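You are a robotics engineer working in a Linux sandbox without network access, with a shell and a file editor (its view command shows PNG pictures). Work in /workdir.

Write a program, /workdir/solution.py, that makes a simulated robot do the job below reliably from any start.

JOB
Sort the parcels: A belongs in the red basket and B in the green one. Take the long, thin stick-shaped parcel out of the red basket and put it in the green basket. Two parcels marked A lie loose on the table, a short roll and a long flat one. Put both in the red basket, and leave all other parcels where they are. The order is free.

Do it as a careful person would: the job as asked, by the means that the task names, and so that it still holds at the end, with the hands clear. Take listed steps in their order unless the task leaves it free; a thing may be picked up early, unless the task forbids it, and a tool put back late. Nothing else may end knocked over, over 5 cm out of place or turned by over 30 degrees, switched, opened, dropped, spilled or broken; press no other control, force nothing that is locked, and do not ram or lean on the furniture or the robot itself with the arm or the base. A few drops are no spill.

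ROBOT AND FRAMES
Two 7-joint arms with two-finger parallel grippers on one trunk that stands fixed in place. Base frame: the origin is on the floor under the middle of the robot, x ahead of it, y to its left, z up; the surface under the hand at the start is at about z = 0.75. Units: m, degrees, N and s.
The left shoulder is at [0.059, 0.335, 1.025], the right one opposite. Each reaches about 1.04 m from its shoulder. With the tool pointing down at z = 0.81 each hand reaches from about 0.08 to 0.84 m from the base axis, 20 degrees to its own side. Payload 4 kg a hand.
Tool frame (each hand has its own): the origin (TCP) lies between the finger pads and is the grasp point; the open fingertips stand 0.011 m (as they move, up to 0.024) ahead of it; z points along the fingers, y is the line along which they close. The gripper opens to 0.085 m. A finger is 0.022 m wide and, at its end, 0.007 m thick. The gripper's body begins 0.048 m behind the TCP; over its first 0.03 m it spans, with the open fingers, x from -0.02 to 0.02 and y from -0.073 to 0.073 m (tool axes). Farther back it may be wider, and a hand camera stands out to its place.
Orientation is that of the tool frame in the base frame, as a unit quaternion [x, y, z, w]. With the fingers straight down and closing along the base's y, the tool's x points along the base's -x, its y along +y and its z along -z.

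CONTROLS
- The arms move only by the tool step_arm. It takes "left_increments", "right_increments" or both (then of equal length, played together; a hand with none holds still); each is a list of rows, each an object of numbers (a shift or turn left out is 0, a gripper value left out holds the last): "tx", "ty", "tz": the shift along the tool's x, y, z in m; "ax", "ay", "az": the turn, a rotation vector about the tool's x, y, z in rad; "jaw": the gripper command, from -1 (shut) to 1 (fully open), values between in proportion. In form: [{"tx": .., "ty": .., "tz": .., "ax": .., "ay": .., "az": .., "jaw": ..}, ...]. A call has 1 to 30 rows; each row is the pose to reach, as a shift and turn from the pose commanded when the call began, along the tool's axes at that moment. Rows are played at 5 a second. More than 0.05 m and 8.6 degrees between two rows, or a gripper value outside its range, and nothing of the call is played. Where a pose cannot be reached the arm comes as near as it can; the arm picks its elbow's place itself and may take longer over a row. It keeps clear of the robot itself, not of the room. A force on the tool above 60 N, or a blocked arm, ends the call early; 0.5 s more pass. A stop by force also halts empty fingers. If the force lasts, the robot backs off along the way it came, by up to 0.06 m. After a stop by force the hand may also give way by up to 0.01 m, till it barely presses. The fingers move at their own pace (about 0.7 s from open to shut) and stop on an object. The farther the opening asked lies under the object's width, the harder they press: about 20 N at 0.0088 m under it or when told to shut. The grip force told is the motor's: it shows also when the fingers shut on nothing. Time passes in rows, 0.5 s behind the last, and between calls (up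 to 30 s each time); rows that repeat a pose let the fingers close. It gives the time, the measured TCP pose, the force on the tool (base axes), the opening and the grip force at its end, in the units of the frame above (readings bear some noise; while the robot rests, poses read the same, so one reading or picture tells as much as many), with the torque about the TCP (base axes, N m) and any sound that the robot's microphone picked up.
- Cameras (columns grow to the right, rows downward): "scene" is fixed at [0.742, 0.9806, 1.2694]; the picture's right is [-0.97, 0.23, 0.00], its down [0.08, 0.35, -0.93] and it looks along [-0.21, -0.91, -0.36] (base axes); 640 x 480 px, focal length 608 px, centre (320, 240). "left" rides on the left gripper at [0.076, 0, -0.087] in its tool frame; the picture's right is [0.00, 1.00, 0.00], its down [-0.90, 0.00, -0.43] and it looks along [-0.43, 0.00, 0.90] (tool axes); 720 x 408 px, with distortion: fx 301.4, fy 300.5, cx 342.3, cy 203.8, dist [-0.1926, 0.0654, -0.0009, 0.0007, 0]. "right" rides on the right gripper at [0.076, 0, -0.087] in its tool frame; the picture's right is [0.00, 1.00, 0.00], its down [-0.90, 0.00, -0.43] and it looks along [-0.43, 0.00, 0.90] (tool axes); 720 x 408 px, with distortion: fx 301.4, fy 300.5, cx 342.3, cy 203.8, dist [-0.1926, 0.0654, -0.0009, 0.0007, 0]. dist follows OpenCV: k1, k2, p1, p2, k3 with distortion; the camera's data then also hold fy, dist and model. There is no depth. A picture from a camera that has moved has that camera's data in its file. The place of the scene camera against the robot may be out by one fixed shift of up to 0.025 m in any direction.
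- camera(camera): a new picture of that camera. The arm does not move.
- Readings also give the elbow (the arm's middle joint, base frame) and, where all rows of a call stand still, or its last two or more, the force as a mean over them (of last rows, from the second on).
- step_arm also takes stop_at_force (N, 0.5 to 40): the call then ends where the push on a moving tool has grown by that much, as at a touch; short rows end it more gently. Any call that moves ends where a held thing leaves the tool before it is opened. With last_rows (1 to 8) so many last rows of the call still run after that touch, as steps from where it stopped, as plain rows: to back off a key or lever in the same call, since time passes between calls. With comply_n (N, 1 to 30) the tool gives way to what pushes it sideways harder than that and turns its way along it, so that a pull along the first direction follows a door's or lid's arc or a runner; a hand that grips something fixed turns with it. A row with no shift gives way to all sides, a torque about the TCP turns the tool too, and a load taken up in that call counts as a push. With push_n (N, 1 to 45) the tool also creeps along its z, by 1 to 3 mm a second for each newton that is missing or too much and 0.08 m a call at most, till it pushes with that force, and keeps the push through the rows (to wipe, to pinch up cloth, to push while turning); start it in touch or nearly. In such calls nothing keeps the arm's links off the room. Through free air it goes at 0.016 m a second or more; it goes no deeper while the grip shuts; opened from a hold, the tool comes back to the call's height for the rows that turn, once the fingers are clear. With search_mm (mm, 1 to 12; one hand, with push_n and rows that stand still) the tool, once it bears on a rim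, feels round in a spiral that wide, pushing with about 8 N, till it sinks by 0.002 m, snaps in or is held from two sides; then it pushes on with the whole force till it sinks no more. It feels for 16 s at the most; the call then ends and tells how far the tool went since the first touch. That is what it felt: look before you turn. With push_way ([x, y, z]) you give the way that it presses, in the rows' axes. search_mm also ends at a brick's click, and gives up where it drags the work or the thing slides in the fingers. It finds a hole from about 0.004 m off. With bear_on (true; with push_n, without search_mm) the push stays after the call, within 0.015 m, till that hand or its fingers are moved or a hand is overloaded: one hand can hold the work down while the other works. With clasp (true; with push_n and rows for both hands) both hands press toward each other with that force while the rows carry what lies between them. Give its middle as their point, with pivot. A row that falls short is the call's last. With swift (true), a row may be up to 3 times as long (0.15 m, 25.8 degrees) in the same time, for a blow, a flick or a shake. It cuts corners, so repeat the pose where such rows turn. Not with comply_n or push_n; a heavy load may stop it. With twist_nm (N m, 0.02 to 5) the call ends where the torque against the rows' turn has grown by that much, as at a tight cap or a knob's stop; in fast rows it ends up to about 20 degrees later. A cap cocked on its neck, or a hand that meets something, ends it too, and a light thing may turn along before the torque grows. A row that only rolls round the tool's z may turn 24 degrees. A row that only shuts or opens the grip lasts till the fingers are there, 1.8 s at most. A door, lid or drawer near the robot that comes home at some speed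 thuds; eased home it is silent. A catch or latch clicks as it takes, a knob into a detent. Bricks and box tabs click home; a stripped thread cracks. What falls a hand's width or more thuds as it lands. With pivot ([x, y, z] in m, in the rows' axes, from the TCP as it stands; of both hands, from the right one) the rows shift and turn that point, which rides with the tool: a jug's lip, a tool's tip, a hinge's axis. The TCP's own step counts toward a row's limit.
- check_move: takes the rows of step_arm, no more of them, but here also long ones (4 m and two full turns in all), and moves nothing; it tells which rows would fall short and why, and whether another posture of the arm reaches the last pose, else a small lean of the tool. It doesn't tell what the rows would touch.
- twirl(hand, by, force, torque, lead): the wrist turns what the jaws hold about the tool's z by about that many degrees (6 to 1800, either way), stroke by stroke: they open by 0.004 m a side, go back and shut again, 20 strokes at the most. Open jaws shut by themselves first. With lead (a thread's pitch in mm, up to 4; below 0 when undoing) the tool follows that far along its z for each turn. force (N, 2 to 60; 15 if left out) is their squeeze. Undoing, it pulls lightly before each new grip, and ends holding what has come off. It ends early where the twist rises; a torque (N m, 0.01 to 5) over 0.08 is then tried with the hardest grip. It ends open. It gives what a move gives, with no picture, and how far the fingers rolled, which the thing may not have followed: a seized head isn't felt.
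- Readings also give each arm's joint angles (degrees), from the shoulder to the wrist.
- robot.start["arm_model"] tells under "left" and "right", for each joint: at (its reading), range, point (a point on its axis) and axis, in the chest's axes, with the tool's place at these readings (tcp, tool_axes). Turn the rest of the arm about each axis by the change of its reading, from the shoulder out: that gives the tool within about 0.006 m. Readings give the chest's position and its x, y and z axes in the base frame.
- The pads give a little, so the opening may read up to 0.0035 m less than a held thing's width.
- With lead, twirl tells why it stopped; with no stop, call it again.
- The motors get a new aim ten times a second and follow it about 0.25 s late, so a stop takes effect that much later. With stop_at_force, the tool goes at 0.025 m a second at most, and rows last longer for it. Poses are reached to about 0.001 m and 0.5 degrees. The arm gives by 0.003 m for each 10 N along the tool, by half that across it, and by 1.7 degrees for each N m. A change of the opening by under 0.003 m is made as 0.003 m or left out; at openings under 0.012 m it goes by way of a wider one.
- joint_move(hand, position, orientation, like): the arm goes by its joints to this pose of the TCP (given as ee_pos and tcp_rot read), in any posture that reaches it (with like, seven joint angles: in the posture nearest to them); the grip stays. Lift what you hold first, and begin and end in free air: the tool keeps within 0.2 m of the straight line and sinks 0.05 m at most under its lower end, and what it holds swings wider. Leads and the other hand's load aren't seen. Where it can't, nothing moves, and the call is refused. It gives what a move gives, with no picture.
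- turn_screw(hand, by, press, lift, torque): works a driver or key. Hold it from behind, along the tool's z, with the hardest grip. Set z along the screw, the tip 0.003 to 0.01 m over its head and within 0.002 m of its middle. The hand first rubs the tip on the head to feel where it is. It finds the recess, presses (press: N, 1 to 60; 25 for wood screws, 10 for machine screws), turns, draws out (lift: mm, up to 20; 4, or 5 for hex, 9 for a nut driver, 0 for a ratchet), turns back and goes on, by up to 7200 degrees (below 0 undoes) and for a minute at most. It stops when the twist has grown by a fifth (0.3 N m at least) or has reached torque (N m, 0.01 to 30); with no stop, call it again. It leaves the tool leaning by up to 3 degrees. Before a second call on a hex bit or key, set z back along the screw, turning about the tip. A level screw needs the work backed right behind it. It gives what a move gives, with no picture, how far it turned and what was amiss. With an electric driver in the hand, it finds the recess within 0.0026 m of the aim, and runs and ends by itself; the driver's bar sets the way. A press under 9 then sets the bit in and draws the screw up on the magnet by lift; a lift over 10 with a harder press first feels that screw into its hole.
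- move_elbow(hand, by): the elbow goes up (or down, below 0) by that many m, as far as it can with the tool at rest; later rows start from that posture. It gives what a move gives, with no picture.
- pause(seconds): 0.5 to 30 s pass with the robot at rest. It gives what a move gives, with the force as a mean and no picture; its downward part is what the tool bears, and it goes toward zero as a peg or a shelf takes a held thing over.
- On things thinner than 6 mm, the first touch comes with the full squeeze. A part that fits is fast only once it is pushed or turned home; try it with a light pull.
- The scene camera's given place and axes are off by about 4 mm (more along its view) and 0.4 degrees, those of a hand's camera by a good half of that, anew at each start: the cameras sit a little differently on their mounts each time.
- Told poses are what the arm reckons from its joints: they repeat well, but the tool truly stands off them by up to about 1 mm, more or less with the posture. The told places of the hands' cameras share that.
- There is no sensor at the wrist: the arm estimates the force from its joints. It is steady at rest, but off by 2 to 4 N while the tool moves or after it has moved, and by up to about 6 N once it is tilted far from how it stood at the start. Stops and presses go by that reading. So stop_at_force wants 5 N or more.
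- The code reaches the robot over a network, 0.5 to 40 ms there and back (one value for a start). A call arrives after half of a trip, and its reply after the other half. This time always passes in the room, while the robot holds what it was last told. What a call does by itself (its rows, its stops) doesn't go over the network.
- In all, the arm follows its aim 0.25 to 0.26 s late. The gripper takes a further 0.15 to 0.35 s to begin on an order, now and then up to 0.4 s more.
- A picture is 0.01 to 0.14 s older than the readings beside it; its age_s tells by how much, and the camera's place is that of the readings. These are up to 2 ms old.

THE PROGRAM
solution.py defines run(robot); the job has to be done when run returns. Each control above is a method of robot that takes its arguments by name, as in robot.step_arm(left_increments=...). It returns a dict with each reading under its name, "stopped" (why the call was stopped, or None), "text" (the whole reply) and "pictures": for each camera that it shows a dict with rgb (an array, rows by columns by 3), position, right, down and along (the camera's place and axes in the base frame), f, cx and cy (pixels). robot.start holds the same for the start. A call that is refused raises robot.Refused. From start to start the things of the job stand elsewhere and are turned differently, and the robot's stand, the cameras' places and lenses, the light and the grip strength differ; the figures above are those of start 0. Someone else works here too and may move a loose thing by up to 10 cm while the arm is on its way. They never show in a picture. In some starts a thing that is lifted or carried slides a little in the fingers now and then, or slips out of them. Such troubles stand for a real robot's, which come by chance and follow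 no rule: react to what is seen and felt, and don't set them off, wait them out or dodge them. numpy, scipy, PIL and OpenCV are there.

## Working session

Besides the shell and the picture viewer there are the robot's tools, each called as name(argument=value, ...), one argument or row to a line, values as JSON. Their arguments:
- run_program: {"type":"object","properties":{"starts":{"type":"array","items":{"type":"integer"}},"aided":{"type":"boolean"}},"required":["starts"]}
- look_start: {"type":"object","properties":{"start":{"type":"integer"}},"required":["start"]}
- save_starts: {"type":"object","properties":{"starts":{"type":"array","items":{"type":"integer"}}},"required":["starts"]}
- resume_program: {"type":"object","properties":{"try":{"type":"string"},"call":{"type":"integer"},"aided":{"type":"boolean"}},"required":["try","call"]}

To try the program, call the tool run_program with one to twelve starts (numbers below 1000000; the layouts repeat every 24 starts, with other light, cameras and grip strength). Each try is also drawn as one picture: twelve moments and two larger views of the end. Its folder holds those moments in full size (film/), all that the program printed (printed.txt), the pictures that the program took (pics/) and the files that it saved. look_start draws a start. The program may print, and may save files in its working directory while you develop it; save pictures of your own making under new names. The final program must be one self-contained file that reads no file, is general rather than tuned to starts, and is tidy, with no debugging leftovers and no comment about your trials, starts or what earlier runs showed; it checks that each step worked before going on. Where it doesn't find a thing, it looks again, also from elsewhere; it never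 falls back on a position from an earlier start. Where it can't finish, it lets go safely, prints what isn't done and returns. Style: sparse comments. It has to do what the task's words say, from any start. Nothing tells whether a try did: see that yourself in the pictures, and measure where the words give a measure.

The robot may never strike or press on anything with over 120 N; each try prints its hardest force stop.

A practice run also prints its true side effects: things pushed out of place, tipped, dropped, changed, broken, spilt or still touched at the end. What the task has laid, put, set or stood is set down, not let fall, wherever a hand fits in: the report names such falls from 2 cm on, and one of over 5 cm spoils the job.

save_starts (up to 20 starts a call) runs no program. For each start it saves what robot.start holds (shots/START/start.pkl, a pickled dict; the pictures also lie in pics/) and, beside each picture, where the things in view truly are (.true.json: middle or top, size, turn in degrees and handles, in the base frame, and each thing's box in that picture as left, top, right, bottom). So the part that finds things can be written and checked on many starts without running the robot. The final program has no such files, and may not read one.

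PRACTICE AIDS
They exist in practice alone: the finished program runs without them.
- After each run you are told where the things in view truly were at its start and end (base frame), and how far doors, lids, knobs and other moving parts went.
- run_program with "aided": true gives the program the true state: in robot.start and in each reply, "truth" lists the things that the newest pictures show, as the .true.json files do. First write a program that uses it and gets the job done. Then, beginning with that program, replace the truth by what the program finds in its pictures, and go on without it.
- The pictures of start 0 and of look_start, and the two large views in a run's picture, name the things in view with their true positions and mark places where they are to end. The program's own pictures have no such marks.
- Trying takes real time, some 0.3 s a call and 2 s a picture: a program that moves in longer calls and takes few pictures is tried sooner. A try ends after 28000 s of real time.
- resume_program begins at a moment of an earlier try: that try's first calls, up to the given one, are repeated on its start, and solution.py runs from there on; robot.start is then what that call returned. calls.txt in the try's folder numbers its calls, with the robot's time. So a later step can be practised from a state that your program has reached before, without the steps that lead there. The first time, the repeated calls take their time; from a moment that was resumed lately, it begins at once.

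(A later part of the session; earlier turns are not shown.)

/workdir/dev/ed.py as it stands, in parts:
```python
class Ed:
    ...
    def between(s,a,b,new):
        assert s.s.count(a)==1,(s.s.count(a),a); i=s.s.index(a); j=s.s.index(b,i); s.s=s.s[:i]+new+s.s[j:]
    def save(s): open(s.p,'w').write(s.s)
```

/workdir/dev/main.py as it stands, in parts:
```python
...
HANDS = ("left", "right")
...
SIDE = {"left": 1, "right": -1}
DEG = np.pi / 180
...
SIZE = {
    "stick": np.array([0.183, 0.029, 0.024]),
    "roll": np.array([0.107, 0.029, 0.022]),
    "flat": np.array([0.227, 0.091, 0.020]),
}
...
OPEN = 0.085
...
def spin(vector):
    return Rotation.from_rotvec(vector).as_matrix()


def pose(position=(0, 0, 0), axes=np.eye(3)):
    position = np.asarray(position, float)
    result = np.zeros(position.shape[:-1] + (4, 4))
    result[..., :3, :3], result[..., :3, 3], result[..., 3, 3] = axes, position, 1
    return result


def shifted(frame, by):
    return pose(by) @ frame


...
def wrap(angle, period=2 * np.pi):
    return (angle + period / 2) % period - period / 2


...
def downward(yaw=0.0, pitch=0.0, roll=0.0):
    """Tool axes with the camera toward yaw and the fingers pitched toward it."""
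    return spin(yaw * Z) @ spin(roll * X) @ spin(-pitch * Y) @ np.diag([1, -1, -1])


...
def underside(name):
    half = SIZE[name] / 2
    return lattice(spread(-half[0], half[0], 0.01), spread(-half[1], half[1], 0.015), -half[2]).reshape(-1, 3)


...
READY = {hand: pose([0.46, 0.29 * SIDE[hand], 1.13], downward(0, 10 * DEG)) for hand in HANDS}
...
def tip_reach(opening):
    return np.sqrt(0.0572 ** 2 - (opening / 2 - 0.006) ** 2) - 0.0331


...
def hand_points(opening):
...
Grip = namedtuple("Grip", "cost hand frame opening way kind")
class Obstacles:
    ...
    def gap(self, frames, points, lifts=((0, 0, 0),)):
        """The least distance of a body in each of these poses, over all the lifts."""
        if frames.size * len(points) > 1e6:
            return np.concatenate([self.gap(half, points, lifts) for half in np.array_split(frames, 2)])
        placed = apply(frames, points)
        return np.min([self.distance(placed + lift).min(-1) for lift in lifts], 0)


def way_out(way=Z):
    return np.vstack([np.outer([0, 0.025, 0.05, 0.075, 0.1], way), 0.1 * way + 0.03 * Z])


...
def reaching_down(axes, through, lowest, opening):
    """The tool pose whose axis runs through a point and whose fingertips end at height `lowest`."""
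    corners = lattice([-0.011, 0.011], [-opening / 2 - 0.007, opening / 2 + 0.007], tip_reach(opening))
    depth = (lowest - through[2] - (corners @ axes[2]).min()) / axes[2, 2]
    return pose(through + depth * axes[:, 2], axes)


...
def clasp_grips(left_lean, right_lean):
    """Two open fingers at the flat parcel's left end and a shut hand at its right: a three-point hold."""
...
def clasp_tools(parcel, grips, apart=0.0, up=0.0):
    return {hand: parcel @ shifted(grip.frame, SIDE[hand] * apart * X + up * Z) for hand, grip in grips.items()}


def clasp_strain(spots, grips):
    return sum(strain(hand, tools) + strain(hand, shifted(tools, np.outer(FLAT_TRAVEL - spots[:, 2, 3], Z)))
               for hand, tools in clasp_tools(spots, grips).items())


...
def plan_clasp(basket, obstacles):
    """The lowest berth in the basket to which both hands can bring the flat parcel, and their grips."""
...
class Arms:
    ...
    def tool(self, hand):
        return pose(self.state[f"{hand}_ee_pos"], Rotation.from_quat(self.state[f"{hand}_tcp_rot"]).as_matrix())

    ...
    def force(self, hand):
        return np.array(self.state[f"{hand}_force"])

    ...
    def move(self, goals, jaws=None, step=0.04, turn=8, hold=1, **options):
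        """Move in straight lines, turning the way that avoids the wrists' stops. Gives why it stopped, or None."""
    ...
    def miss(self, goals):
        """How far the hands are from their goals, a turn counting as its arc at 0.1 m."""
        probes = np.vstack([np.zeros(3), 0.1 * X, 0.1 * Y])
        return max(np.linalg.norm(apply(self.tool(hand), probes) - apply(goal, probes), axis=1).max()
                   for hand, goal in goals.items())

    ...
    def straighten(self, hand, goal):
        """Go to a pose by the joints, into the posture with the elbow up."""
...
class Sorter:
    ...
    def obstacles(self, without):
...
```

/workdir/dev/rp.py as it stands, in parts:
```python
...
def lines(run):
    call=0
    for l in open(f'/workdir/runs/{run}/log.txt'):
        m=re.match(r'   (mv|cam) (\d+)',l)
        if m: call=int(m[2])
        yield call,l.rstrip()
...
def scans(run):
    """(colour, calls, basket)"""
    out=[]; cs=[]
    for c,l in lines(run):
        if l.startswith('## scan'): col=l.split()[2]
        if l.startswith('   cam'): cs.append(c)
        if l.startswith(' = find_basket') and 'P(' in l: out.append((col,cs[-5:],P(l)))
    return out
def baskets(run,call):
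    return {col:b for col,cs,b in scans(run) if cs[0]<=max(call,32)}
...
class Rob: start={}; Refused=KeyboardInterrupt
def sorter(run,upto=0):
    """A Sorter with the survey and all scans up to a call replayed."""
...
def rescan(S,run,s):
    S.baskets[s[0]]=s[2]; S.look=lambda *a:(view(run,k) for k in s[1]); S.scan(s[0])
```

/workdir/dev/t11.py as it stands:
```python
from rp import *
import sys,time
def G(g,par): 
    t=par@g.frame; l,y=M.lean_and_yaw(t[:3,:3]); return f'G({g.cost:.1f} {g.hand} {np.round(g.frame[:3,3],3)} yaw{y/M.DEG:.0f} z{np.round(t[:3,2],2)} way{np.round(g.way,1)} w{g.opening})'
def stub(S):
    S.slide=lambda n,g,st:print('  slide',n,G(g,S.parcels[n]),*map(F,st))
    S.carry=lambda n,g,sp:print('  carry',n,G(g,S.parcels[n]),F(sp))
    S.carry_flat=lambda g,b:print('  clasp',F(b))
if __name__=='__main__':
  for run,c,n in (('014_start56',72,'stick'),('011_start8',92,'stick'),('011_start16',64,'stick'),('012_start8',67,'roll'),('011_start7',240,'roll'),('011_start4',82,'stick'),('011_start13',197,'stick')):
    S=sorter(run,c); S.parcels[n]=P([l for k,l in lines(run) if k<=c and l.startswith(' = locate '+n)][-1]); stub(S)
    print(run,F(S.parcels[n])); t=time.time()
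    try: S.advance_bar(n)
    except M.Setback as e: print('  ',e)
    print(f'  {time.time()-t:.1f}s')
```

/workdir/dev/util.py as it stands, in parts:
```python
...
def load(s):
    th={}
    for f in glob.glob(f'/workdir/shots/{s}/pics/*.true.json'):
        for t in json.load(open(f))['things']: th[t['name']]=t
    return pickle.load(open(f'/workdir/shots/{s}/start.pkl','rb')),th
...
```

```bash
cd /workdir/dev; cat ../runs/020_start10/log.txt | grep -v cam | sed 's/{left:T.*push_n:15}//; s/ j\[[^]]*\]//g' | cut -c1-200 | head -50
```

```text
pause [ 2.7 15.7 -0.4] [ -2.4 -15.1   0.2]
pause [ 2.8 15.7 -0.6] [ -2.4 -15.1   0.3]
pause [ 2.6 15.7 -0.6] [ -2.4 -15.2   0.3]
pause [ 2.8 15.7 -0.5] [ -2.4 -14.9   0.3]
   mv 9 1069.7  -> T(0.653,0.387,0.923 y-93 l1) F[3.1, 15.7, -0.6] w0.0448 g1.0 T(0.631,0.140,0.921 y-5 l29) F[-2.5, -15.0, 0.6] w0.0 g16.7 
[([0.647, 0.263, 0.905], 87.0, 2)] [0.29, -0.09, 0.41] [-0.17, -0.16, -0.09]
   mv 10 1070.4  -> T(0.654,0.387,0.926 y-93 l1) F[3.4, 15.7, -0.5] w0.0448 g0.5 T(0.632,0.139,0.924 y-5 l29) F[-3.0, -15.1, 1.2] w0.0 g17.4 
[([0.647, 0.263, 0.907], 87.0, 2)] [0.15, -0.1, 0.65] [-0.21, -0.05, -0.07]
   mv 11 1071.1  -> T(0.653,0.387,0.927 y-93 l1) F[3.0, 14.0, -1.0] w0.0448 g1.0 T(0.631,0.139,0.926 y-5 l29) F[-2.7, -13.0, -0.1] w0.0 g17.5 
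[([0.646, 0.263, 0.909], 87.0, 2)] [0.19, -0.06, 0.55] [-0.26, -0.16, -0.2]
   mv 12 1071.8  -> T(0.653,0.387,0.929 y-93 l1) F[3.6, 15.2, -1.3] w0.0448 g0.6 T(0.632,0.140,0.928 y-5 l29) F[-3.9, -15.0, -1.2] w0.0 g16.9 
[([0.647, 0.263, 0.911], 87.0, 2)] [0.23, -0.14, 0.59] [-0.21, -0.25, -0.13]
   mv 13 1072.5  -> T(0.654,0.387,0.931 y-93 l1) F[3.0, 14.7, -0.7] w0.0448 g0.6 T(0.632,0.139,0.930 y-5 l29) F[-3.2, -14.2, -1.0] w0.0 g17.1 
[([0.647, 0.263, 0.913], 87.0, 2)] [0.17, -0.08, 0.48] [-0.16, -0.24, -0.17]
   mv 14 1073.3  -> T(0.653,0.387,0.933 y-93 l1) F[3.5, 15.3, -1.1] w0.0448 g0.6 T(0.631,0.139,0.932 y-5 l29) F[-3.4, -14.2, 0.0] w0.0 g17.1 
[([0.647, 0.262, 0.915], 87.0, 2)] [0.16, -0.07, 0.45] [-0.23, -0.13, -0.13]
   mv 15 1074.0  -> T(0.653,0.387,0.935 y-93 l1) F[2.4, 15.5, -0.8] w0.0448 g1.0 T(0.631,0.140,0.934 y-5 l29) F[-2.8, -14.5, 0.5] w0.0 g17.7 
[([0.646, 0.263, 0.917], 87.0, 2)] [0.11, -0.13, 0.29] [-0.24, -0.11, -0.16]
   mv 16 1074.7  -> T(0.654,0.387,0.938 y-93 l1) F[2.7, 14.4, -1.0] w0.0448 g0.2 T(0.632,0.140,0.937 y-5 l29) F[-2.1, -14.1, 0.6] w0.0 g17.2 
[([0.647, 0.263, 0.919], 87.0, 2)] [0.26, -0.12, 0.45] [-0.31, 0.01, -0.14]
   mv 17 1075.4  -> T(0.653,0.387,0.939 y-93 l1) F[2.8, 14.3, -0.7] w0.0448 g1.1 T(0.631,0.139,0.938 y-5 l29) F[-2.0, -14.9, 0.5] w0.0 g17.5 
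[([0.646, 0.263, 0.921], 87.0, 2)] [0.34, -0.13, 0.38] [-0.28, -0.04, -0.15]
   mv 18 1076.1  -> T(0.653,0.387,0.941 y-93 l1) F[3.1, 15.0, -0.5] w0.0448 g1.1 T(0.631,0.140,0.940 y-5 l29) F[-3.1, -14.7, -0.6] w0.0 g17.0 
[([0.646, 0.263, 0.923], 87.0, 2)] [0.24, -0.11, 0.31] [-0.33, -0.23, -0.26]
   mv 19 1076.8  -> T(0.654,0.387,0.943 y-93 l1) F[2.7, 15.6, -0.7] w0.0448 g1.1 T(0.632,0.140,0.943 y-5 l29) F[-3.4, -14.6, 0.3] w0.0 g17.3 
[([0.647, 0.263, 0.925], 87.0, 2)] [0.18, -0.18, 0.27] [-0.38, -0.2, -0.3]
   mv 20 1077.5  -> T(0.653,0.387,0.946 y-93 l1) F[4.0, 15.0, -0.6] w0.0448 g0.5 T(0.632,0.139,0.945 y-5 l29) F[-3.6, -13.4, -0.5] w0.0 g17.3 
[([0.647, 0.263, 0.927], 87.0, 2)] [0.16, -0.04, 0.28] [-0.38, -0.24, -0.29]
   mv 21 1078.3  -> T(0.654,0.387,0.947 y-93 l1) F[3.7, 15.5, -0.9] w0.0448 g0.6 T(0.632,0.140,0.947 y-5 l29) F[-3.7, -14.3, 0.0] w0.0 g16.9 
[([0.647, 0.263, 0.929], 87.0, 2)] [0.21, -0.1, 0.25] [-0.33, -0.34, -0.35]
   mv 22 1079.0  -> T(0.653,0.387,0.950 y-93 l1) F[2.7, 14.9, -1.3] w0.0448 g0.8 T(0.632,0.140,0.949 y-5 l29) F[-4.4, -14.2, -0.8] w0.0 g17.2 
[([0.647, 0.263, 0.931], 87.0, 2)] [0.28, -0.24, 0.2] [-0.36, -0.49, -0.34]
   mv 23 1079.7  -> T(0.653,0.387,0.951 y-93 l1) F[3.4, 14.7, -0.3] w0.0448 g0.9 T(0.632,0.140,0.951 y-5 l29) F[-3.6, -14.5, -0.4] w0.0 g17.1 
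[([0.647, 0.263, 0.933], 87.0, 2)] [0.28, -0.13, 0.33] [-0.27, -0.38, -0.26]
   mv 24 1080.4  -> T(0.653,0.387,0.953 y-93 l1) F[3.2, 15.2, -0.4] w0.0448 g1.2 T(0.632,0.140,0.953 y-5 l29) F[-3.6, -14.0, -0.4] w0.0 g17.2 
[([0.647, 0.263, 0.935], 87.0, 2)] [0.28, -0.1, 0.23] [-0.37, -0.44, -0.32]
   mv 25 1081.1  -> T(0.653,0.387,0.956 y-93 l1) F[2.6, 15.4, 0.0] w0.0448 g1.2 T(0.631,0.139,0.955 y-5 l29) F[-3.3, -15.0, -0.3] w0.0 g17.4 
[([0.646, 0.263, 0.937], 87.0, 2)] [0.33, -0.11, 0.28] [-0.31, -0.35, -0.26]
   mv 26 1081.8  -> T(0.653,0.387,0.957 y-93 l1) F[2.2, 14.4, -0.1] w0.0448 g0.6 T(0.631,0.140,0.957 y-5 l29) F[-4.0, -15.0, -0.2] w0.0 g17.1 
[([0.646, 0.263, 0.939], 87.0, 2)] [0.37, -0.23, 0.26] [-0.21, -0.47, -0.15]
  TT long flat parcel [0.647, 0.263, 0.942] 87.0 2 [0.928, 0.955] call 27
   mv 27 1082.5  -> T(0.653,0.387,0.959 y-93 l1) F[2.7, 14.8, 0.3] w0.0448 g0.7 T(0.632,0.140,0.960 y-5 l29) F[-3.8, -15.3, 0.9] w0.0 g17.5 
[([0.647, 0.263, 0.942], 87.0, 2)] [0.52, -0.14, 0.29] [-0.32, -0.36, -0.09]
   mv 28 1083.2  -> T(0.653,0.387,0.961 y-93 l1) F[2.2, 14.4, 0.0] w0.0448 g0.7 T(0.632,0.140,0.962 y-5 l29) F[-3.5, -15.4, -0.1] w0.0 g17.2 
[([0.647, 0.263, 0.943], 87.0, 2)] [0.5, -0.23, 0.22] [-0.26, -0.45, -0.03]
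```

```bash
cd /workdir/dev; cat > x2.py <<'E'

def hook_grips(left_lean,right_lean):
    g=clasp_grips(left_lean,right_lean); length,_,height=SIZE['flat']
    tilt=np.arcsin((height+0.0015)/OPEN/np.cos(right_lean))
    axes=downward(-np.pi/2,right_lean)@spin(tilt*X)
    assert axes[0,2]>0 and axes[0,1]<0
    tip=np.array([-length/2,0,0.0025-height/2+0.011*np.sin(right_lean)])
    g['right']=Grip(0,'right',pose(tip-axes@(0,OPEN/2,tip_reach(OPEN)),axes),OPEN,Z,'clasp')
    return g
def run(robot):
    arms=Arms(robot); _S['n']=0
    out=open('res.txt','w')
    def flat():
        for cam in (None,'right','left','scene'):
            st=arms.state if cam is None else robot.camera(camera=cam)
            for t in st.get('truth') or []:
                if t['name'].startswith('long flat'): return t
    for h in HANDS*2:
        if arms.miss({h:READY[h]})>.02: arms.straighten(h,READY[h])
    for kind,lean,dl,dr in CONFIGS:
        t=flat(); o=pose([*t['centre'][:2],.76],spin((90+wrap(t['yaw']-90,180))*DEG*Z))
        g=(hook_grips if kind=='hook' else clasp_grips)(0,lean*DEG)
        g={h:g[h]._replace(frame=shifted(g[h].frame,d*Z)) for h,d in zip(HANDS,(dl,dr))}
        arms.move(clasp_tools(o,g,.012,.05),{h:g[h].opening for h in HANDS},hold=5)
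        arms.move(clasp_tools(o,g,.012),step=.008); arms.move(clasp_tools(o,g,.002),step=.002)
        arms.move({h:arms.tool(h) for h in HANDS},hold=6,clasp=True,push_n=15)
        d0=np.linalg.norm(g['left'].frame[:3,3]-g['right'].frame[:3,3]); dist=lambda:np.linalg.norm(arms.tool('left')[:3,3]-arms.tool('right')[:3,3])
        res=[f'{kind} {lean} {dl} {dr} z {[round(arms.tool(h)[2,3]-clasp_tools(o,g)[h][2,3],4).item() for h in HANDS]} d {dist()-d0:.4f} w {arms.state["right_width"]} g {arms.state["right_finger_force"]}']
        def mv(v,F,step):
            r=arms.move({h:shifted(arms.tool(h),np.array(v)) for h in HANDS},step=step,hold=2,clasp=True,push_n=F,)
            return not r and arms.force('left')[1]>4 and abs(dist()-d0)<.012
        ok=mv((0,0,.02),15,.004); home=np.array([.47,.25,0])-o[:3,3]*[1,1,0]
        ok=ok and mv(home,15,.008)
        for F in (15,22,30):
            ok=ok and mv((.04,0,.01),F,.008) and mv((-.04,0,-.01),F,.008)
            t=flat(); res.append(f'F{F} {"ok" if ok else "LOST"} z{t["foot_top_z"]} t{t["tilt"]} d{dist()-d0:.4f}')
            if not ok: break
        if ok: mv((0,0,-.012),15,.004); arms.move({h:shifted(arms.tool(h),-.01*Z) for h in HANDS},step=.003,stop_at_force=7)
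        r=arms.move({h:shifted(arms.tool(h),.008*SIDE[h]*o[:3,0]) for h in HANDS},step=.002)
        r2=arms.move({h:shifted(arms.tool(h),.05*Z) for h in HANDS},step=.015)
        print(' | '.join(res),r,r2,file=out,flush=True)
E
cat > x2c.py <<'E'
CONFIGS=[(k,l,0,d) for d in (0,.0015,.003,.005) for l in (29,15) for k in ('old','hook')]+[('hook',24,d,0) for d in (.002,.004,.006)]
E
cat main.py instr.py x2.py x2c.py > ../solution.py; cd /tmp && python3 -c "
import sys; sys.path.insert(0,'/workdir'); import solution as s; g=s.hook_grips(0,.5); print(g['right'].frame.round(4))"
```

```text
[[ 0.     -0.9576  0.2882 -0.076 ]
 [-0.8776 -0.1382 -0.4591  0.0109]
 [ 0.4794 -0.2529 -0.8403  0.0177]
 [ 0.      0.      0.      1.    ]]
```

run_program(
  starts=[17],
  aided=true,
)

```text
start 17: the program ran to its end; ended at 571 s after 289 calls; force stops 0; side effects: parcel flat is still touched; picture: runs/021_start17/film.png
truly, at the start (base frame, m): thin stick parcel middle [0.744, 0.184, 0.766], turned -20.0 degrees; green basket top [0.842, -0.213, 0.754], turned -43.0 degrees; long flat parcel middle [0.508, 0.257, 0.76], turned -84.0 degrees; red basket top [0.763, 0.246, 0.754], turned -91.0 degrees; short roll parcel middle [0.457, 0.022, 0.761], turned -67.0 degrees; parcel 4253 8915 middle [0.734, -0.19, 0.771], turned -46.0 degrees
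truly, at the end (base frame, m): thin stick parcel middle [0.744, 0.184, 0.766], turned -20.0 degrees; green basket top [0.842, -0.213, 0.754], turned -43.0 degrees; long flat parcel middle [0.47, 0.249, 0.807], turned -75.0 degrees; red basket top [0.763, 0.246, 0.754], turned -91.0 degrees; short roll parcel middle [0.457, 0.022, 0.761], turned -67.0 degrees; square parcel middle [0.698, 0.126, 0.77], turned -96.0 degrees; small flat parcel middle [0.68, 0.313, 0.761], turned -109.0 degrees; red basket middle [0.763, 0.246, 0.81], turned -91.0 degrees; tiny parcel middle [0.784, 0.119, 0.761], turned -2.0 degrees; big parcel middle [0.824, 0.298, 0.786], turned -92.0 degrees; parcel 2041 4531 middle [0.812, -0.106, 0.775], turned -39.0 degrees; parcel 4253 8915 middle [0.734, -0.19, 0.771], turned -46.0 degrees
truly, parts that move: right drawer of the table slides from 0 (shut) to 310 (open) mm: 0 at the start, 0 to 0 on the way, 0 at the end
```

```bash
cd /workdir/dev; cat ../runs/021_start17/res.txt | cut -c1-260; tail -3 ../runs/021_start17/printed.txt
```

```text
old 29 0 0 z [0.0007, -0.0] d -0.0006 w 0.0 g 29.1 | F15 ok z[0.766, 0.79] t1 d-0.0010 | F22 ok z[0.764, 0.789] t1 d-0.0009 | F30 LOST z[0.75, 0.772] t1 d-0.0016 None None
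hook 29 0 0 z [0.0007, -0.0015] d -0.0028 w 0.0856 g 0.2 | F15 ok z[0.766, 0.789] t1 d-0.0027 | F22 ok z[0.765, 0.789] t1 d-0.0034 | F30 LOST z[0.759, 0.794] t6 d-0.0028 None None
old 15 0 0 z [0.0002, 0.0002] d -0.0011 w 0.0 g 26.7 | F15 ok z[0.766, 0.789] t1 d-0.0010 | F22 ok z[0.765, 0.789] t1 d-0.0012 | F30 ok z[0.762, 0.788] t2 d-0.0012 None None
hook 15 0 0 z [-0.0, -0.0019] d -0.0023 w 0.0856 g 0.0 | F15 ok z[0.766, 0.789] t1 d-0.0025 | F22 ok z[0.765, 0.789] t1 d-0.0023 | F30 ok z[0.764, 0.789] t1 d-0.0028 None None
old 29 0 0.0015 z [-0.0001, 0.0011] d -0.0015 w 0.0 g 20.1 | F15 ok z[0.764, 0.789] t1 d-0.0020 | F22 ok z[0.762, 0.789] t2 d-0.0025 | F30 LOST z[0.75, 0.77] t0 d-0.0652 None None
hook 29 0 0.0015 z [-0.0001, -0.0008] d -0.0028 w 0.0856 g 1.2 | F15 ok z[0.766, 0.789] t1 d-0.0027 | F22 ok z[0.765, 0.789] t1 d-0.0031 | F30 LOST z[0.761, 0.795] t6 d-0.0033 None None
old 15 0 0.0015 z [0.0006, 0.001] d -0.0015 w 0.0 g 28.8 | F15 ok z[0.765, 0.789] t1 d-0.0011 | F22 ok z[0.763, 0.79] t2 d-0.0018 | F30 ok z[0.761, 0.789] t2 d-0.0022 None None
hook 15 0 0.0015 z [0.0003, -0.0013] d -0.0023 w 0.0856 g 0.3 | F15 ok z[0.766, 0.79] t1 d-0.0024 | F22 ok z[0.765, 0.79] t1 d-0.0028 | F30 ok z[0.763, 0.79] t2 d-0.0034 None None
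old 29 0 0.003 z [0.0002, 0.0009] d -0.0015 w 0.0 g 27.4 | F15 ok z[0.764, 0.79] t1 d-0.0024 | F22 ok z[0.762, 0.79] t2 d-0.0030 | F30 LOST z[0.75, 0.77] t0 d-0.1050 None None
hook 29 0 0.003 z [-0.0, -0.002] d -0.0029 w 0.0856 g 0.1 | F15 ok z[0.767, 0.79] t1 d-0.0027 | F22 ok z[0.765, 0.789] t1 d-0.0033 | F30 ok z[0.761, 0.789] t2 d-0.0041 None None
old 15 0 0.003 z [0.0006, 0.0009] d -0.0016 w 0.0 g 28.4 | F15 ok z[0.765, 0.789] t1 d-0.0020 | F22 ok z[0.764, 0.789] t1 d-0.0026 | F30 ok z[0.761, 0.789] t2 d-0.0032 None None
hook 15 0 0.003 z [0.0008, -0.0011] d -0.0024 w 0.0856 g 0.3 | F15 ok z[0.766, 0.79] t1 d-0.0023 | F22 ok z[0.764, 0.79] t1 d-0.0029 | F30 ok z[0.763, 0.79] t2 d-0.0033 None None
old 29 0 0.005 z [0.0003, 0.0028] d -0.0079 w 0.0 g 20.4 | F15 ok z[0.763, 0.79] t2 d-0.0090 | F22 ok z[0.76, 0.79] t2 d-0.0102 | F30 LOST z[0.75, 0.774] t1 d-0.0102 None None
hook 29 0 0.005 z [-0.0, -0.0014] d -0.0027 w 0.0856 g 0.5 | F15 ok z[0.767, 0.79] t1 d-0.0026 | F22 ok z[0.764, 0.79] t1 d-0.0037 | F30 ok z[0.763, 0.79] t2 d-0.0042 None None
old 15 0 0.005 z [-0.0, 0.0032] d -0.0078 w 0.0 g 28.6 | F15 ok z[0.763, 0.79] t2 d-0.0088 | F22 ok z[0.761, 0.789] t2 d-0.0088 | F30 ok z[0.758, 0.789] t3 d-0.0093 None None
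hook 15 0 0.005 z [-0.0005, -0.0005] d -0.0024 w 0.0856 g 0.8 | F15 ok z[0.767, 0.789] t1 d-0.0022 | F22 ok z[0.765, 0.79] t1 d-0.0029 | F30 ok z[0.763, 0.79] t2 d-0.0033 None None
hook 24 0.002 0 z [0.0004, -0.0013] d -0.0020 w 0.0856 g 0.1 | F15 ok z[0.766, 0.79] t1 d-0.0022 | F22 ok z[0.764, 0.789] t1 d-0.0029 | F30 ok z[0.763, 0.789] t1 d-0.0031 None None
hook 24 0.004 0 z [-0.0, -0.0007] d -0.0024 w 0.0856 g 0.3 | F15 ok z[0.768, 0.789] t0 d-0.0025 | F22 ok z[0.766, 0.789] t1 d-0.0032 | F30 ok z[0.764, 0.788] t1 d-0.0038 None None
hook 24 0.006 0 z [-0.0001, -0.0005] d -0.0028 w 0.0856 g 0.4 | F15 ok z[0.766, 0.79] t1 d-0.0027 | F22 ok z[0.764, 0.789] t1 d-0.0033 | F30 ok z[0.763, 0.789] t1 d-0.0040 None None
```

```bash
cd /workdir/dev; f=../runs/021_start17/log.txt; grep -n 'push_n:30' $f | sed -n 1,5p | sed 's/ j\[[^]]*\]//g' | cut -c1-420; echo; tail -7 $f | sed 's/ j\[[^]]*\]//g' | cut -c1-420;  echo; grep 'stopped\|short' $f | grep -v 'changed by' | sed 's/.*\]//' | cut -c1-100
```

```text
13:   mv 0 42.2 {left:T(0.497,0.370,0.804 y-83 l1),right:T(0.518,0.121,0.803 y5 l29)} {step:0.008,hold:2,clasp:True,push_n:30} -> T(0.498,0.365,0.804 y-82 l2) F[-1.3, -1.2, 0.5] w0.0448 g0.1 T(0.518,0.116,0.801 y5 l29) F[1.6, 1.8, -0.5] w0.0 g29.1 stopped in row 8 (right hand): the arm was blocked (hand on something outside); the comman
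26:   mv 0 69.0 {left:T(0.489,0.366,0.804 y-79 l1),right:T(0.518,0.171,0.801 y13 l32)} {step:0.008,hold:2,clasp:True,push_n:30} -> T(0.489,0.363,0.802 y-79 l2) F[-1.9, -0.5, -2.1] w0.0448 g0.1 T(0.518,0.168,0.798 y13 l31) F[1.2, 2.1, -0.1] w0.0851 g0.5 stopped in row 8 (right hand): the arm was blocked (hand on something outside); the comman
39:   mv 0 95.2 {left:T(0.485,0.368,0.803 y-77 l1),right:T(0.536,0.124,0.803 y11 l15)} {step:0.008,hold:2,clasp:True,push_n:30} -> T(0.484,0.367,0.803 y-77 l2) F[-6.5, 30.2, -0.2] w0.0448 g0.4 T(0.538,0.124,0.801 y11 l15) F[3.8, -27.8, -0.6] w0.0 g27.1 
40:   mv 0 97.3 {left:T(0.444,0.367,0.793 y-77 l2),right:T(0.498,0.124,0.791 y11 l15)} {step:0.008,hold:2,clasp:True,push_n:30} -> T(0.445,0.366,0.793 y-77 l2) F[-6.7, 30.8, -0.3] w0.0448 g0.8 T(0.497,0.122,0.790 y11 l15) F[7.0, -29.9, -0.6] w0.0 g27.6 
55:   mv 0 125.2 {left:T(0.485,0.367,0.803 y-77 l1),right:T(0.524,0.174,0.799 y13 l20)} {step:0.008,hold:2,clasp:True,push_n:30} -> T(0.485,0.367,0.803 y-76 l2) F[-5.2, 30.5, -1.2] w0.0448 g0.5 T(0.527,0.174,0.798 y13 l20) F[4.1, -28.3, -0.2] w0.0856 g0.7 

   mv 0 560.3 {left:T(0.438,0.366,0.800 y-74 l2),right:T(0.487,0.174,0.792 y17 l28)} {step:0.008,hold:2,clasp:True,push_n:22} -> T(0.438,0.364,0.799 y-74 l2) F[-6.2, 21.8, 0.4] w0.0445 g0.2 T(0.487,0.174,0.791 y17 l27) F[6.5, -20.8, -0.2] w0.0856 g0.2 
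   mv 0 562.4 {left:T(0.478,0.364,0.809 y-74 l2),right:T(0.527,0.174,0.801 y17 l27)} {step:0.008,hold:2,clasp:True,push_n:30} -> T(0.478,0.364,0.809 y-74 l2) F[-9.3, 28.9, -1.0] w0.0445 g0.1 T(0.529,0.174,0.799 y17 l27) F[8.3, -27.3, -0.4] w0.0856 g0.5 
   mv 0 564.5 {left:T(0.438,0.364,0.799 y-74 l2),right:T(0.489,0.174,0.789 y17 l27)} {step:0.008,hold:2,clasp:True,push_n:30} -> T(0.438,0.363,0.799 y-74 l2) F[-8.6, 29.1, -0.8] w0.0445 g0.0 T(0.488,0.173,0.789 y17 l27) F[8.7, -29.3, -0.7] w0.0856 g0.9 
   mv 0 566.2 {left:T(0.438,0.363,0.787 y-74 l2),right:T(0.488,0.173,0.777 y17 l27)} {step:0.004,hold:2,clasp:True,push_n:15} -> T(0.438,0.366,0.787 y-75 l1) F[-6.5, 13.2, 0.8] w0.0445 g0.9 T(0.485,0.174,0.782 y18 l28) F[6.4, -14.7, -0.4] w0.0856 g0.8 
   mv 0 567.8 {left:T(0.438,0.366,0.777 y-75 l1),right:T(0.485,0.174,0.772 y18 l28)} {step:0.003,stop_at_force:7} -> T(0.438,0.367,0.780 y-75 l1) F[-6.1, 15.3, 6.3] w0.0445 g0.3 T(0.485,0.175,0.777 y18 l28) F[4.3, -15.0, 5.5] w0.0856 g0.0 
   mv 0 569.5 {left:T(0.436,0.375,0.780 y-75 l1),right:T(0.487,0.167,0.777 y18 l28)} {step:0.002} -> T(0.438,0.368,0.779 y-75 l1) F[-4.1, 5.3, 4.0] w0.0445 g0.4 T(0.484,0.175,0.777 y18 l28) F[3.3, -5.4, 3.5] w0.0856 g0.6 
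   mv 0 571.0 {left:T(0.438,0.368,0.829 y-75 l1),right:T(0.484,0.175,0.827 y18 l28)} {step:0.015} -> T(0.437,0.368,0.827 y-75 l1) F[-1.9, 5.1, -1.0] w0.0445 g0.4 T(0.483,0.175,0.823 y18 l28) F[2.4, -3.8, -0.7] w0.0851 g0.9 

 stopped in row 8 (right hand): the arm was blocked (hand on something outside); the comman
 stopped in row 8 (right hand): the arm was blocked (hand on something outside); the comman
 the arm fell short
 stopped in row 8 (right hand): the arm was blocked (hand on something outside); the comman
 the arm fell short
 stopped in row 8 (right hand): the arm was blocked (hand on something outside); the comman
```

View /workdir/runs/021_start17/film.png

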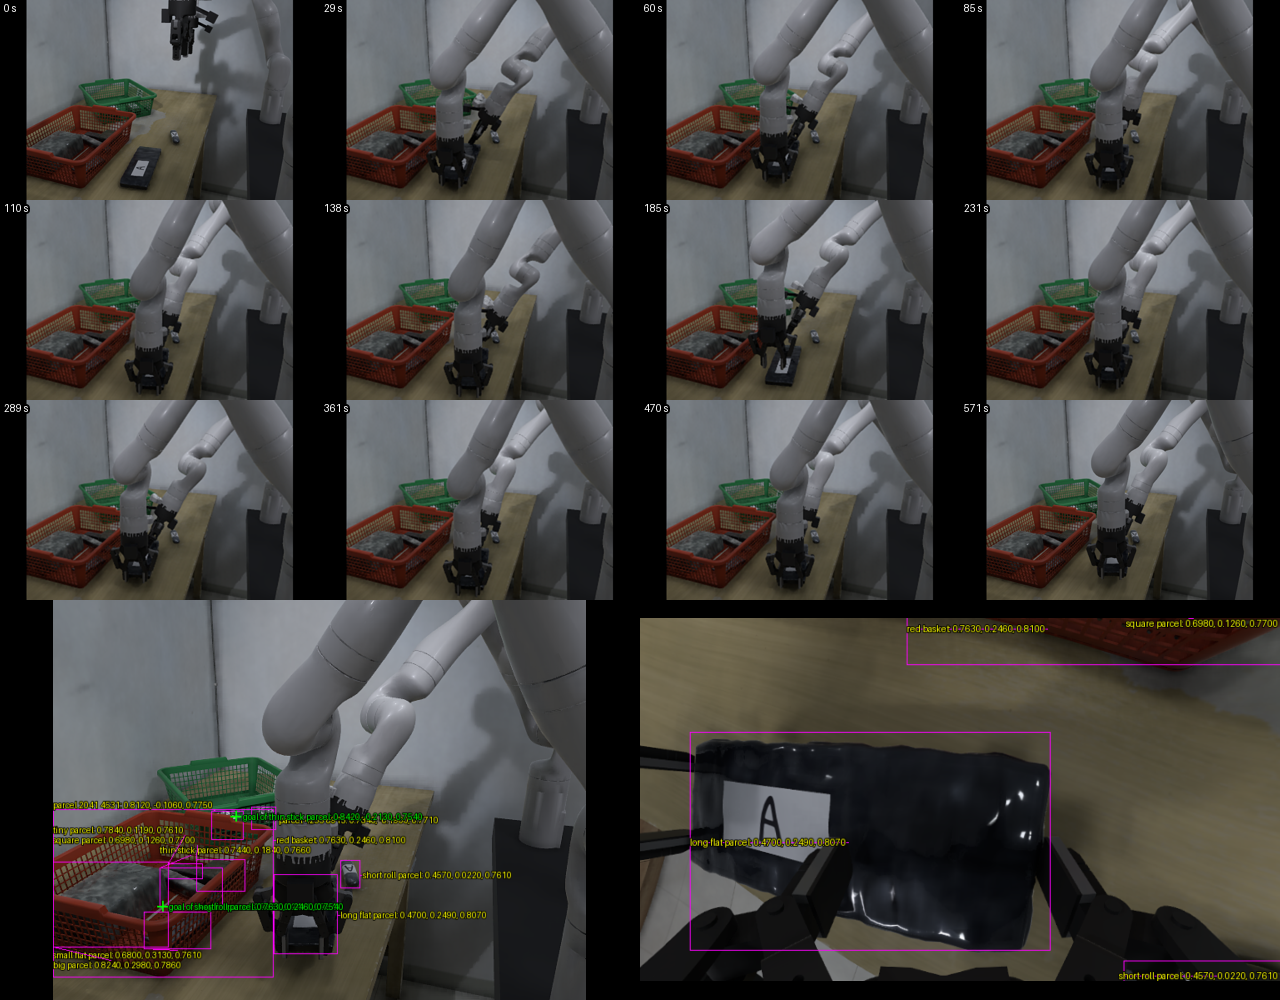

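```bash
cd /workdir/dev; cat t12.py; cat ed.py; ls -d ../runs/01[2-4]* | xargs -n1 basename | tr '\n' ' '; nproc
```

```text
from t11 import *
import os
for d in sorted(glob.glob('/workdir/runs/01[34]_start*'))+[f'010_start{s}' for s in (33,34,36)]+['011_start11']:
    run=os.path.basename(d); S=sorter(run); th=truth(int(run.split('start')[1]))
    print(run[4:],*[f"{n} {M.span(S.parcels[n][:3,3]-th[k]['centre'])*1e3:.0f}" if n in S.parcels else n+' none' for n,k in (('roll','short roll parcel'),('flat','long flat parcel'))],end='')
    c=[k for k,l in lines(run) if l.startswith(' = locate flat')][0]
    rescan(S,run,[s for s in scans(run) if s[0]=='red' and s[1][-1]<=c][-1]); S.parcels.pop('roll',0); stub(S); t=time.time()
    S.slide=lambda n,g,st:print(f' {g.cost:.1f}',g.kind,round(g.way[2],1),F(S.parcels[n]),F(st[0]),F(st[-1]),f'{time.time()-t:.0f}s')
    try: S.advance_flat()
    except M.Setback as e: print('  ',e)
class Ed:
    def __init__(s,p='/workdir/dev/main.py'): s.p=p; s.s=open(p).read()
    def rep(s,a,b):
        assert s.s.count(a)==1,(s.s.count(a),a); s.s=s.s.replace(a,b)
    def between(s,a,b,new):
        assert s.s.count(a)==1,(s.s.count(a),a); i=s.s.index(a); j=s.s.index(b,i); s.s=s.s[:i]+new+s.s[j:]
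    def save(s): open(s.p,'w').write(s.s)
012_start8 013_start37 013_start38 013_start39 013_start40 013_start41 013_start42 013_start43 013_start44 013_start45 013_start46 014_start47 014_start48 014_start49 014_start50 014_start51 014_start52 014_start53 014_start54 014_start55 014_start56 2
```

```bash
cd /workdir/dev; cp main.py main_v3.py; python3 - <<'E'
from ed import *
e=Ed()
e.between('def clasp_grips(','def clasp_tools(','''def clasp_grips(left_lean, right_lean):
    """A three-point hold on the flat parcel.

    The edges of both left fingers bear on its left end. The right hand is wide open and tipped, so
    that its outer finger hooks the right end while the inner one just clears the top.
    """
    length, _, height = SIZE["flat"]
    opening = 0.044 - 0.1 * left_lean
    left = reaching_down(spin(-left_lean * X) @ downward(np.pi), (length / 2 + 0.011) * X, 0.0025 - height / 2, opening)
    axes = downward(-np.pi / 2, right_lean) @ spin(np.arcsin((height + 0.0015) / OPEN / np.cos(right_lean)) * X)
    tip = np.array([-length / 2, 0, 0.003 - height / 2 + 0.011 * np.sin(right_lean)])
    right = pose(tip - axes @ (0, OPEN / 2, tip_reach(OPEN)), axes)
    return {"left": Grip(0, "left", left, opening, Z, "clasp"), "right": Grip(0, "right", right, OPEN, Z, "clasp")}


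''')
e.save()
E
cat > t14.py <<'E'
from rp import *
import os,sys,pickle,main_v3 as O
seen=set()
for d in sorted(glob.glob('/workdir/runs/01[34]_start*'))+[f'010_start{s}' for s in (33,34,36)]+['011_start11']:
    run=os.path.basename(d); f=f'/tmp/ob_{run}.pkl'
    if not os.path.exists(f):
        S=sorter(run); c=[k for k,l in lines(run) if l.startswith(' = locate flat')][0]
        rescan(S,run,[s for s in scans(run) if s[0]=='red' and s[1][-1]<=c][-1]); S.parcels.pop('roll',0)
        pickle.dump((S.baskets,{k:(None,v[1].astype(np.float16)) for k,v in S.contents.items()},S.parcels,S.inset.astype(np.float16)),open(f,'wb'))
    S=M.Sorter(Rob()); S.baskets,c,S.parcels,S.inset=pickle.load(open(f,'rb')); S.contents={k:(None,v[1].astype(np.float32)) for k,v in c.items()}
    ob=S.obstacles('flat'); print(int(run.split('start')[1])%24,F(S.baskets['red'])[:12],end=' ')
    for m in ((O,M) if len(sys.argv)<2 else (M,)):
        try: g,b=m.plan_clasp(S.baskets['red'],ob)
        except m.Setback: print('| none',end=''); continue
        gaps=[ob.gap(t,m.hand_points(g[h].opening),m.way_out()) for h,t in m.clasp_tools(b,g,.003).items()]
        print('|',F(b)[1:-6],'lean',[round(np.degrees(np.arctan2(-g[h].frame[1,2],-g[h].frame[2,2]))) for h in g],f'str {m.clasp_strain(b[None],g)[0]:.1f} gaps {gaps[0]*1e3:.0f} {gaps[1]*1e3:.0f} {ob.gap(b,m.underside("flat"))*1e3:.0f}',end=' ')
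    print(flush=True)
E
python3 t14.py
```

```text
13 (0.761,0.242 | 0.693,0.259,0.810 y89  lean [0, 24] str 0.3 gaps 15 14 18 | 0.701,0.244,0.800 y92  lean [0, 18] str 0.5 gaps 12 6 14 
14 (0.762,0.196 | 0.699,0.213,0.800 y85  lean [0, 18] str 0.3 gaps 10 10 16 | 0.703,0.213,0.800 y91  lean [0, 18] str 0.0 gaps 12 6 14 
15 (0.709,0.248 | 0.646,0.259,0.800 y85  lean [0, 18] str 0.1 gaps 16 2 16 | 0.650,0.249,0.800 y88  lean [0, 12] str 0.3 gaps 20 8 16 
16 (0.714,0.194 | 0.650,0.211,0.800 y89  lean [0, 12] str 0.1 gaps 14 10 16 | 0.654,0.206,0.800 y92  lean [0, 12] str 0.0 gaps 12 14 12 
17 (0.765,0.245 | 0.697,0.266,0.800 y89  lean [0, 29] str 0.0 gaps 8 4 16 | 0.705,0.241,0.800 y92  lean [0, 18] str 0.6 gaps 12 6 14 
18 (0.763,0.143 | 0.699,0.159,0.800 y86  lean [0, 18] str 0.0 gaps 12 7 16 | 0.703,0.154,0.800 y92  lean [0, 12] str 0.1 gaps 12 14 14 
19 (0.761,0.146 | 0.693,0.147,0.810 y86  lean [0, 24] str 0.0 gaps 8 2 12 | 0.701,0.152,0.800 y89  lean [0, 12] str 0.0 gaps 4 8 12 
20 (0.714,0.197 | 0.650,0.214,0.800 y86  lean [0, 18] str 0.0 gaps 12 12 16 | 0.654,0.204,0.800 y92  lean [0, 12] str 0.0 gaps 13 14 14 
21 (0.761,0.198 | 0.697,0.215,0.800 y85  lean [0, 18] str 0.3 gaps 11 10 16 | 0.705,0.200,0.800 y91  lean [0, 18] str 0.0 gaps 17 10 12 
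22 (0.763,0.194 | 0.699,0.211,0.800 y86  lean [0, 18] str 0.3 gaps 12 10 16 | 0.699,0.196,0.805 y86  lean [0, 12] str 0.2 gaps 24 14 16 
23 (0.709,0.194 | 0.645,0.211,0.800 y86  lean [0, 12] str 0.0 gaps 12 12 16 | 0.645,0.206,0.805 y86  lean [0, 12] str 0.0 gaps 13 24 16 
0 (0.762,0.196 | 0.699,0.212,0.800 y85  lean [0, 18] str 0.3 gaps 12 10 16 | 0.698,0.197,0.805 y85  lean [0, 12] str 0.2 gaps 24 14 16 
1 (0.813,0.196 | 0.745,0.207,0.810 y86  lean [4, 24] str 0.8 gaps 16 12 14 | 0.745,0.197,0.810 y86  lean [4, 18] str 0.8 gaps 16 14 14 
2 (0.712,0.244 | 0.648,0.260,0.800 y86  lean [0, 18] str 0.2 gaps 12 12 16 | 0.652,0.250,0.800 y92  lean [0, 12] str 0.4 gaps 13 14 14 
3 (0.765,0.242 | 0.697,0.263,0.800 y89  lean [0, 29] str 0.0 gaps 8 2 16 | 0.697,0.253,0.805 y86  lean [0, 24] str 0.2 gaps 17 4 13 
4 (0.764,0.146 | 0.701,0.163,0.826 y89  lean [0, 18] str 0.0 gaps 18 15 24 | 0.700,0.158,0.826 y86  lean [0, 12] str 0.0 gaps 20 19 18 
5 (0.763,0.196 | 0.700,0.212,0.800 y86  lean [0, 18] str 0.3 gaps 12 12 16 | 0.703,0.197,0.800 y92  lean [0, 18] str 0.0 gaps 14 6 14 
6 (0.814,0.244 | 0.743,0.266,0.816 y89  lean [4, 34] str 0.3 gaps 8 4 14 | 0.743,0.266,0.816 y89  lean [4, 29] str 0.6 gaps 8 8 14 
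7 (0.761,0.196 | 0.698,0.212,0.800 y86  lean [0, 18] str 0.3 gaps 12 10 16 | 0.701,0.192,0.800 y89  lean [0, 12] str 0.3 gaps 20 8 14 
8 (0.764,0.146 | 0.712,0.163,0.831 y85  lean [0, 18] str 0.1 gaps 16 16 32 | 0.704,0.153,0.831 y85  lean [0, 12] str 0.0 gaps 16 14 24 
9 (0.711,0.144 | 0.644,0.161,0.805 y88  lean [0, 12] str 0.0 gaps 14 14 17 | 0.644,0.151,0.805 y88  lean [0, 12] str 0.0 gaps 14 18 17 
10 (0.716,0.243 | 0.652,0.259,0.800 y86  lean [0, 18] str 0.2 gaps 12 10 16 | 0.652,0.244,0.805 y86  lean [0, 12] str 0.1 gaps 24 14 16 
12 (0.811,0.145 | 0.744,0.167,0.810 y89  lean [4, 24] str 0.1 gaps 8 12 18 | 0.747,0.157,0.810 y89  lean [4, 18] str 0.3 gaps 14 14 18 
11 (0.715,0.242 | 0.648,0.259,0.805 y89  lean [0, 18] str 0.2 gaps 14 8 18 | 0.656,0.249,0.800 y92  lean [0, 12] str 0.5 gaps 12 13 16 
```

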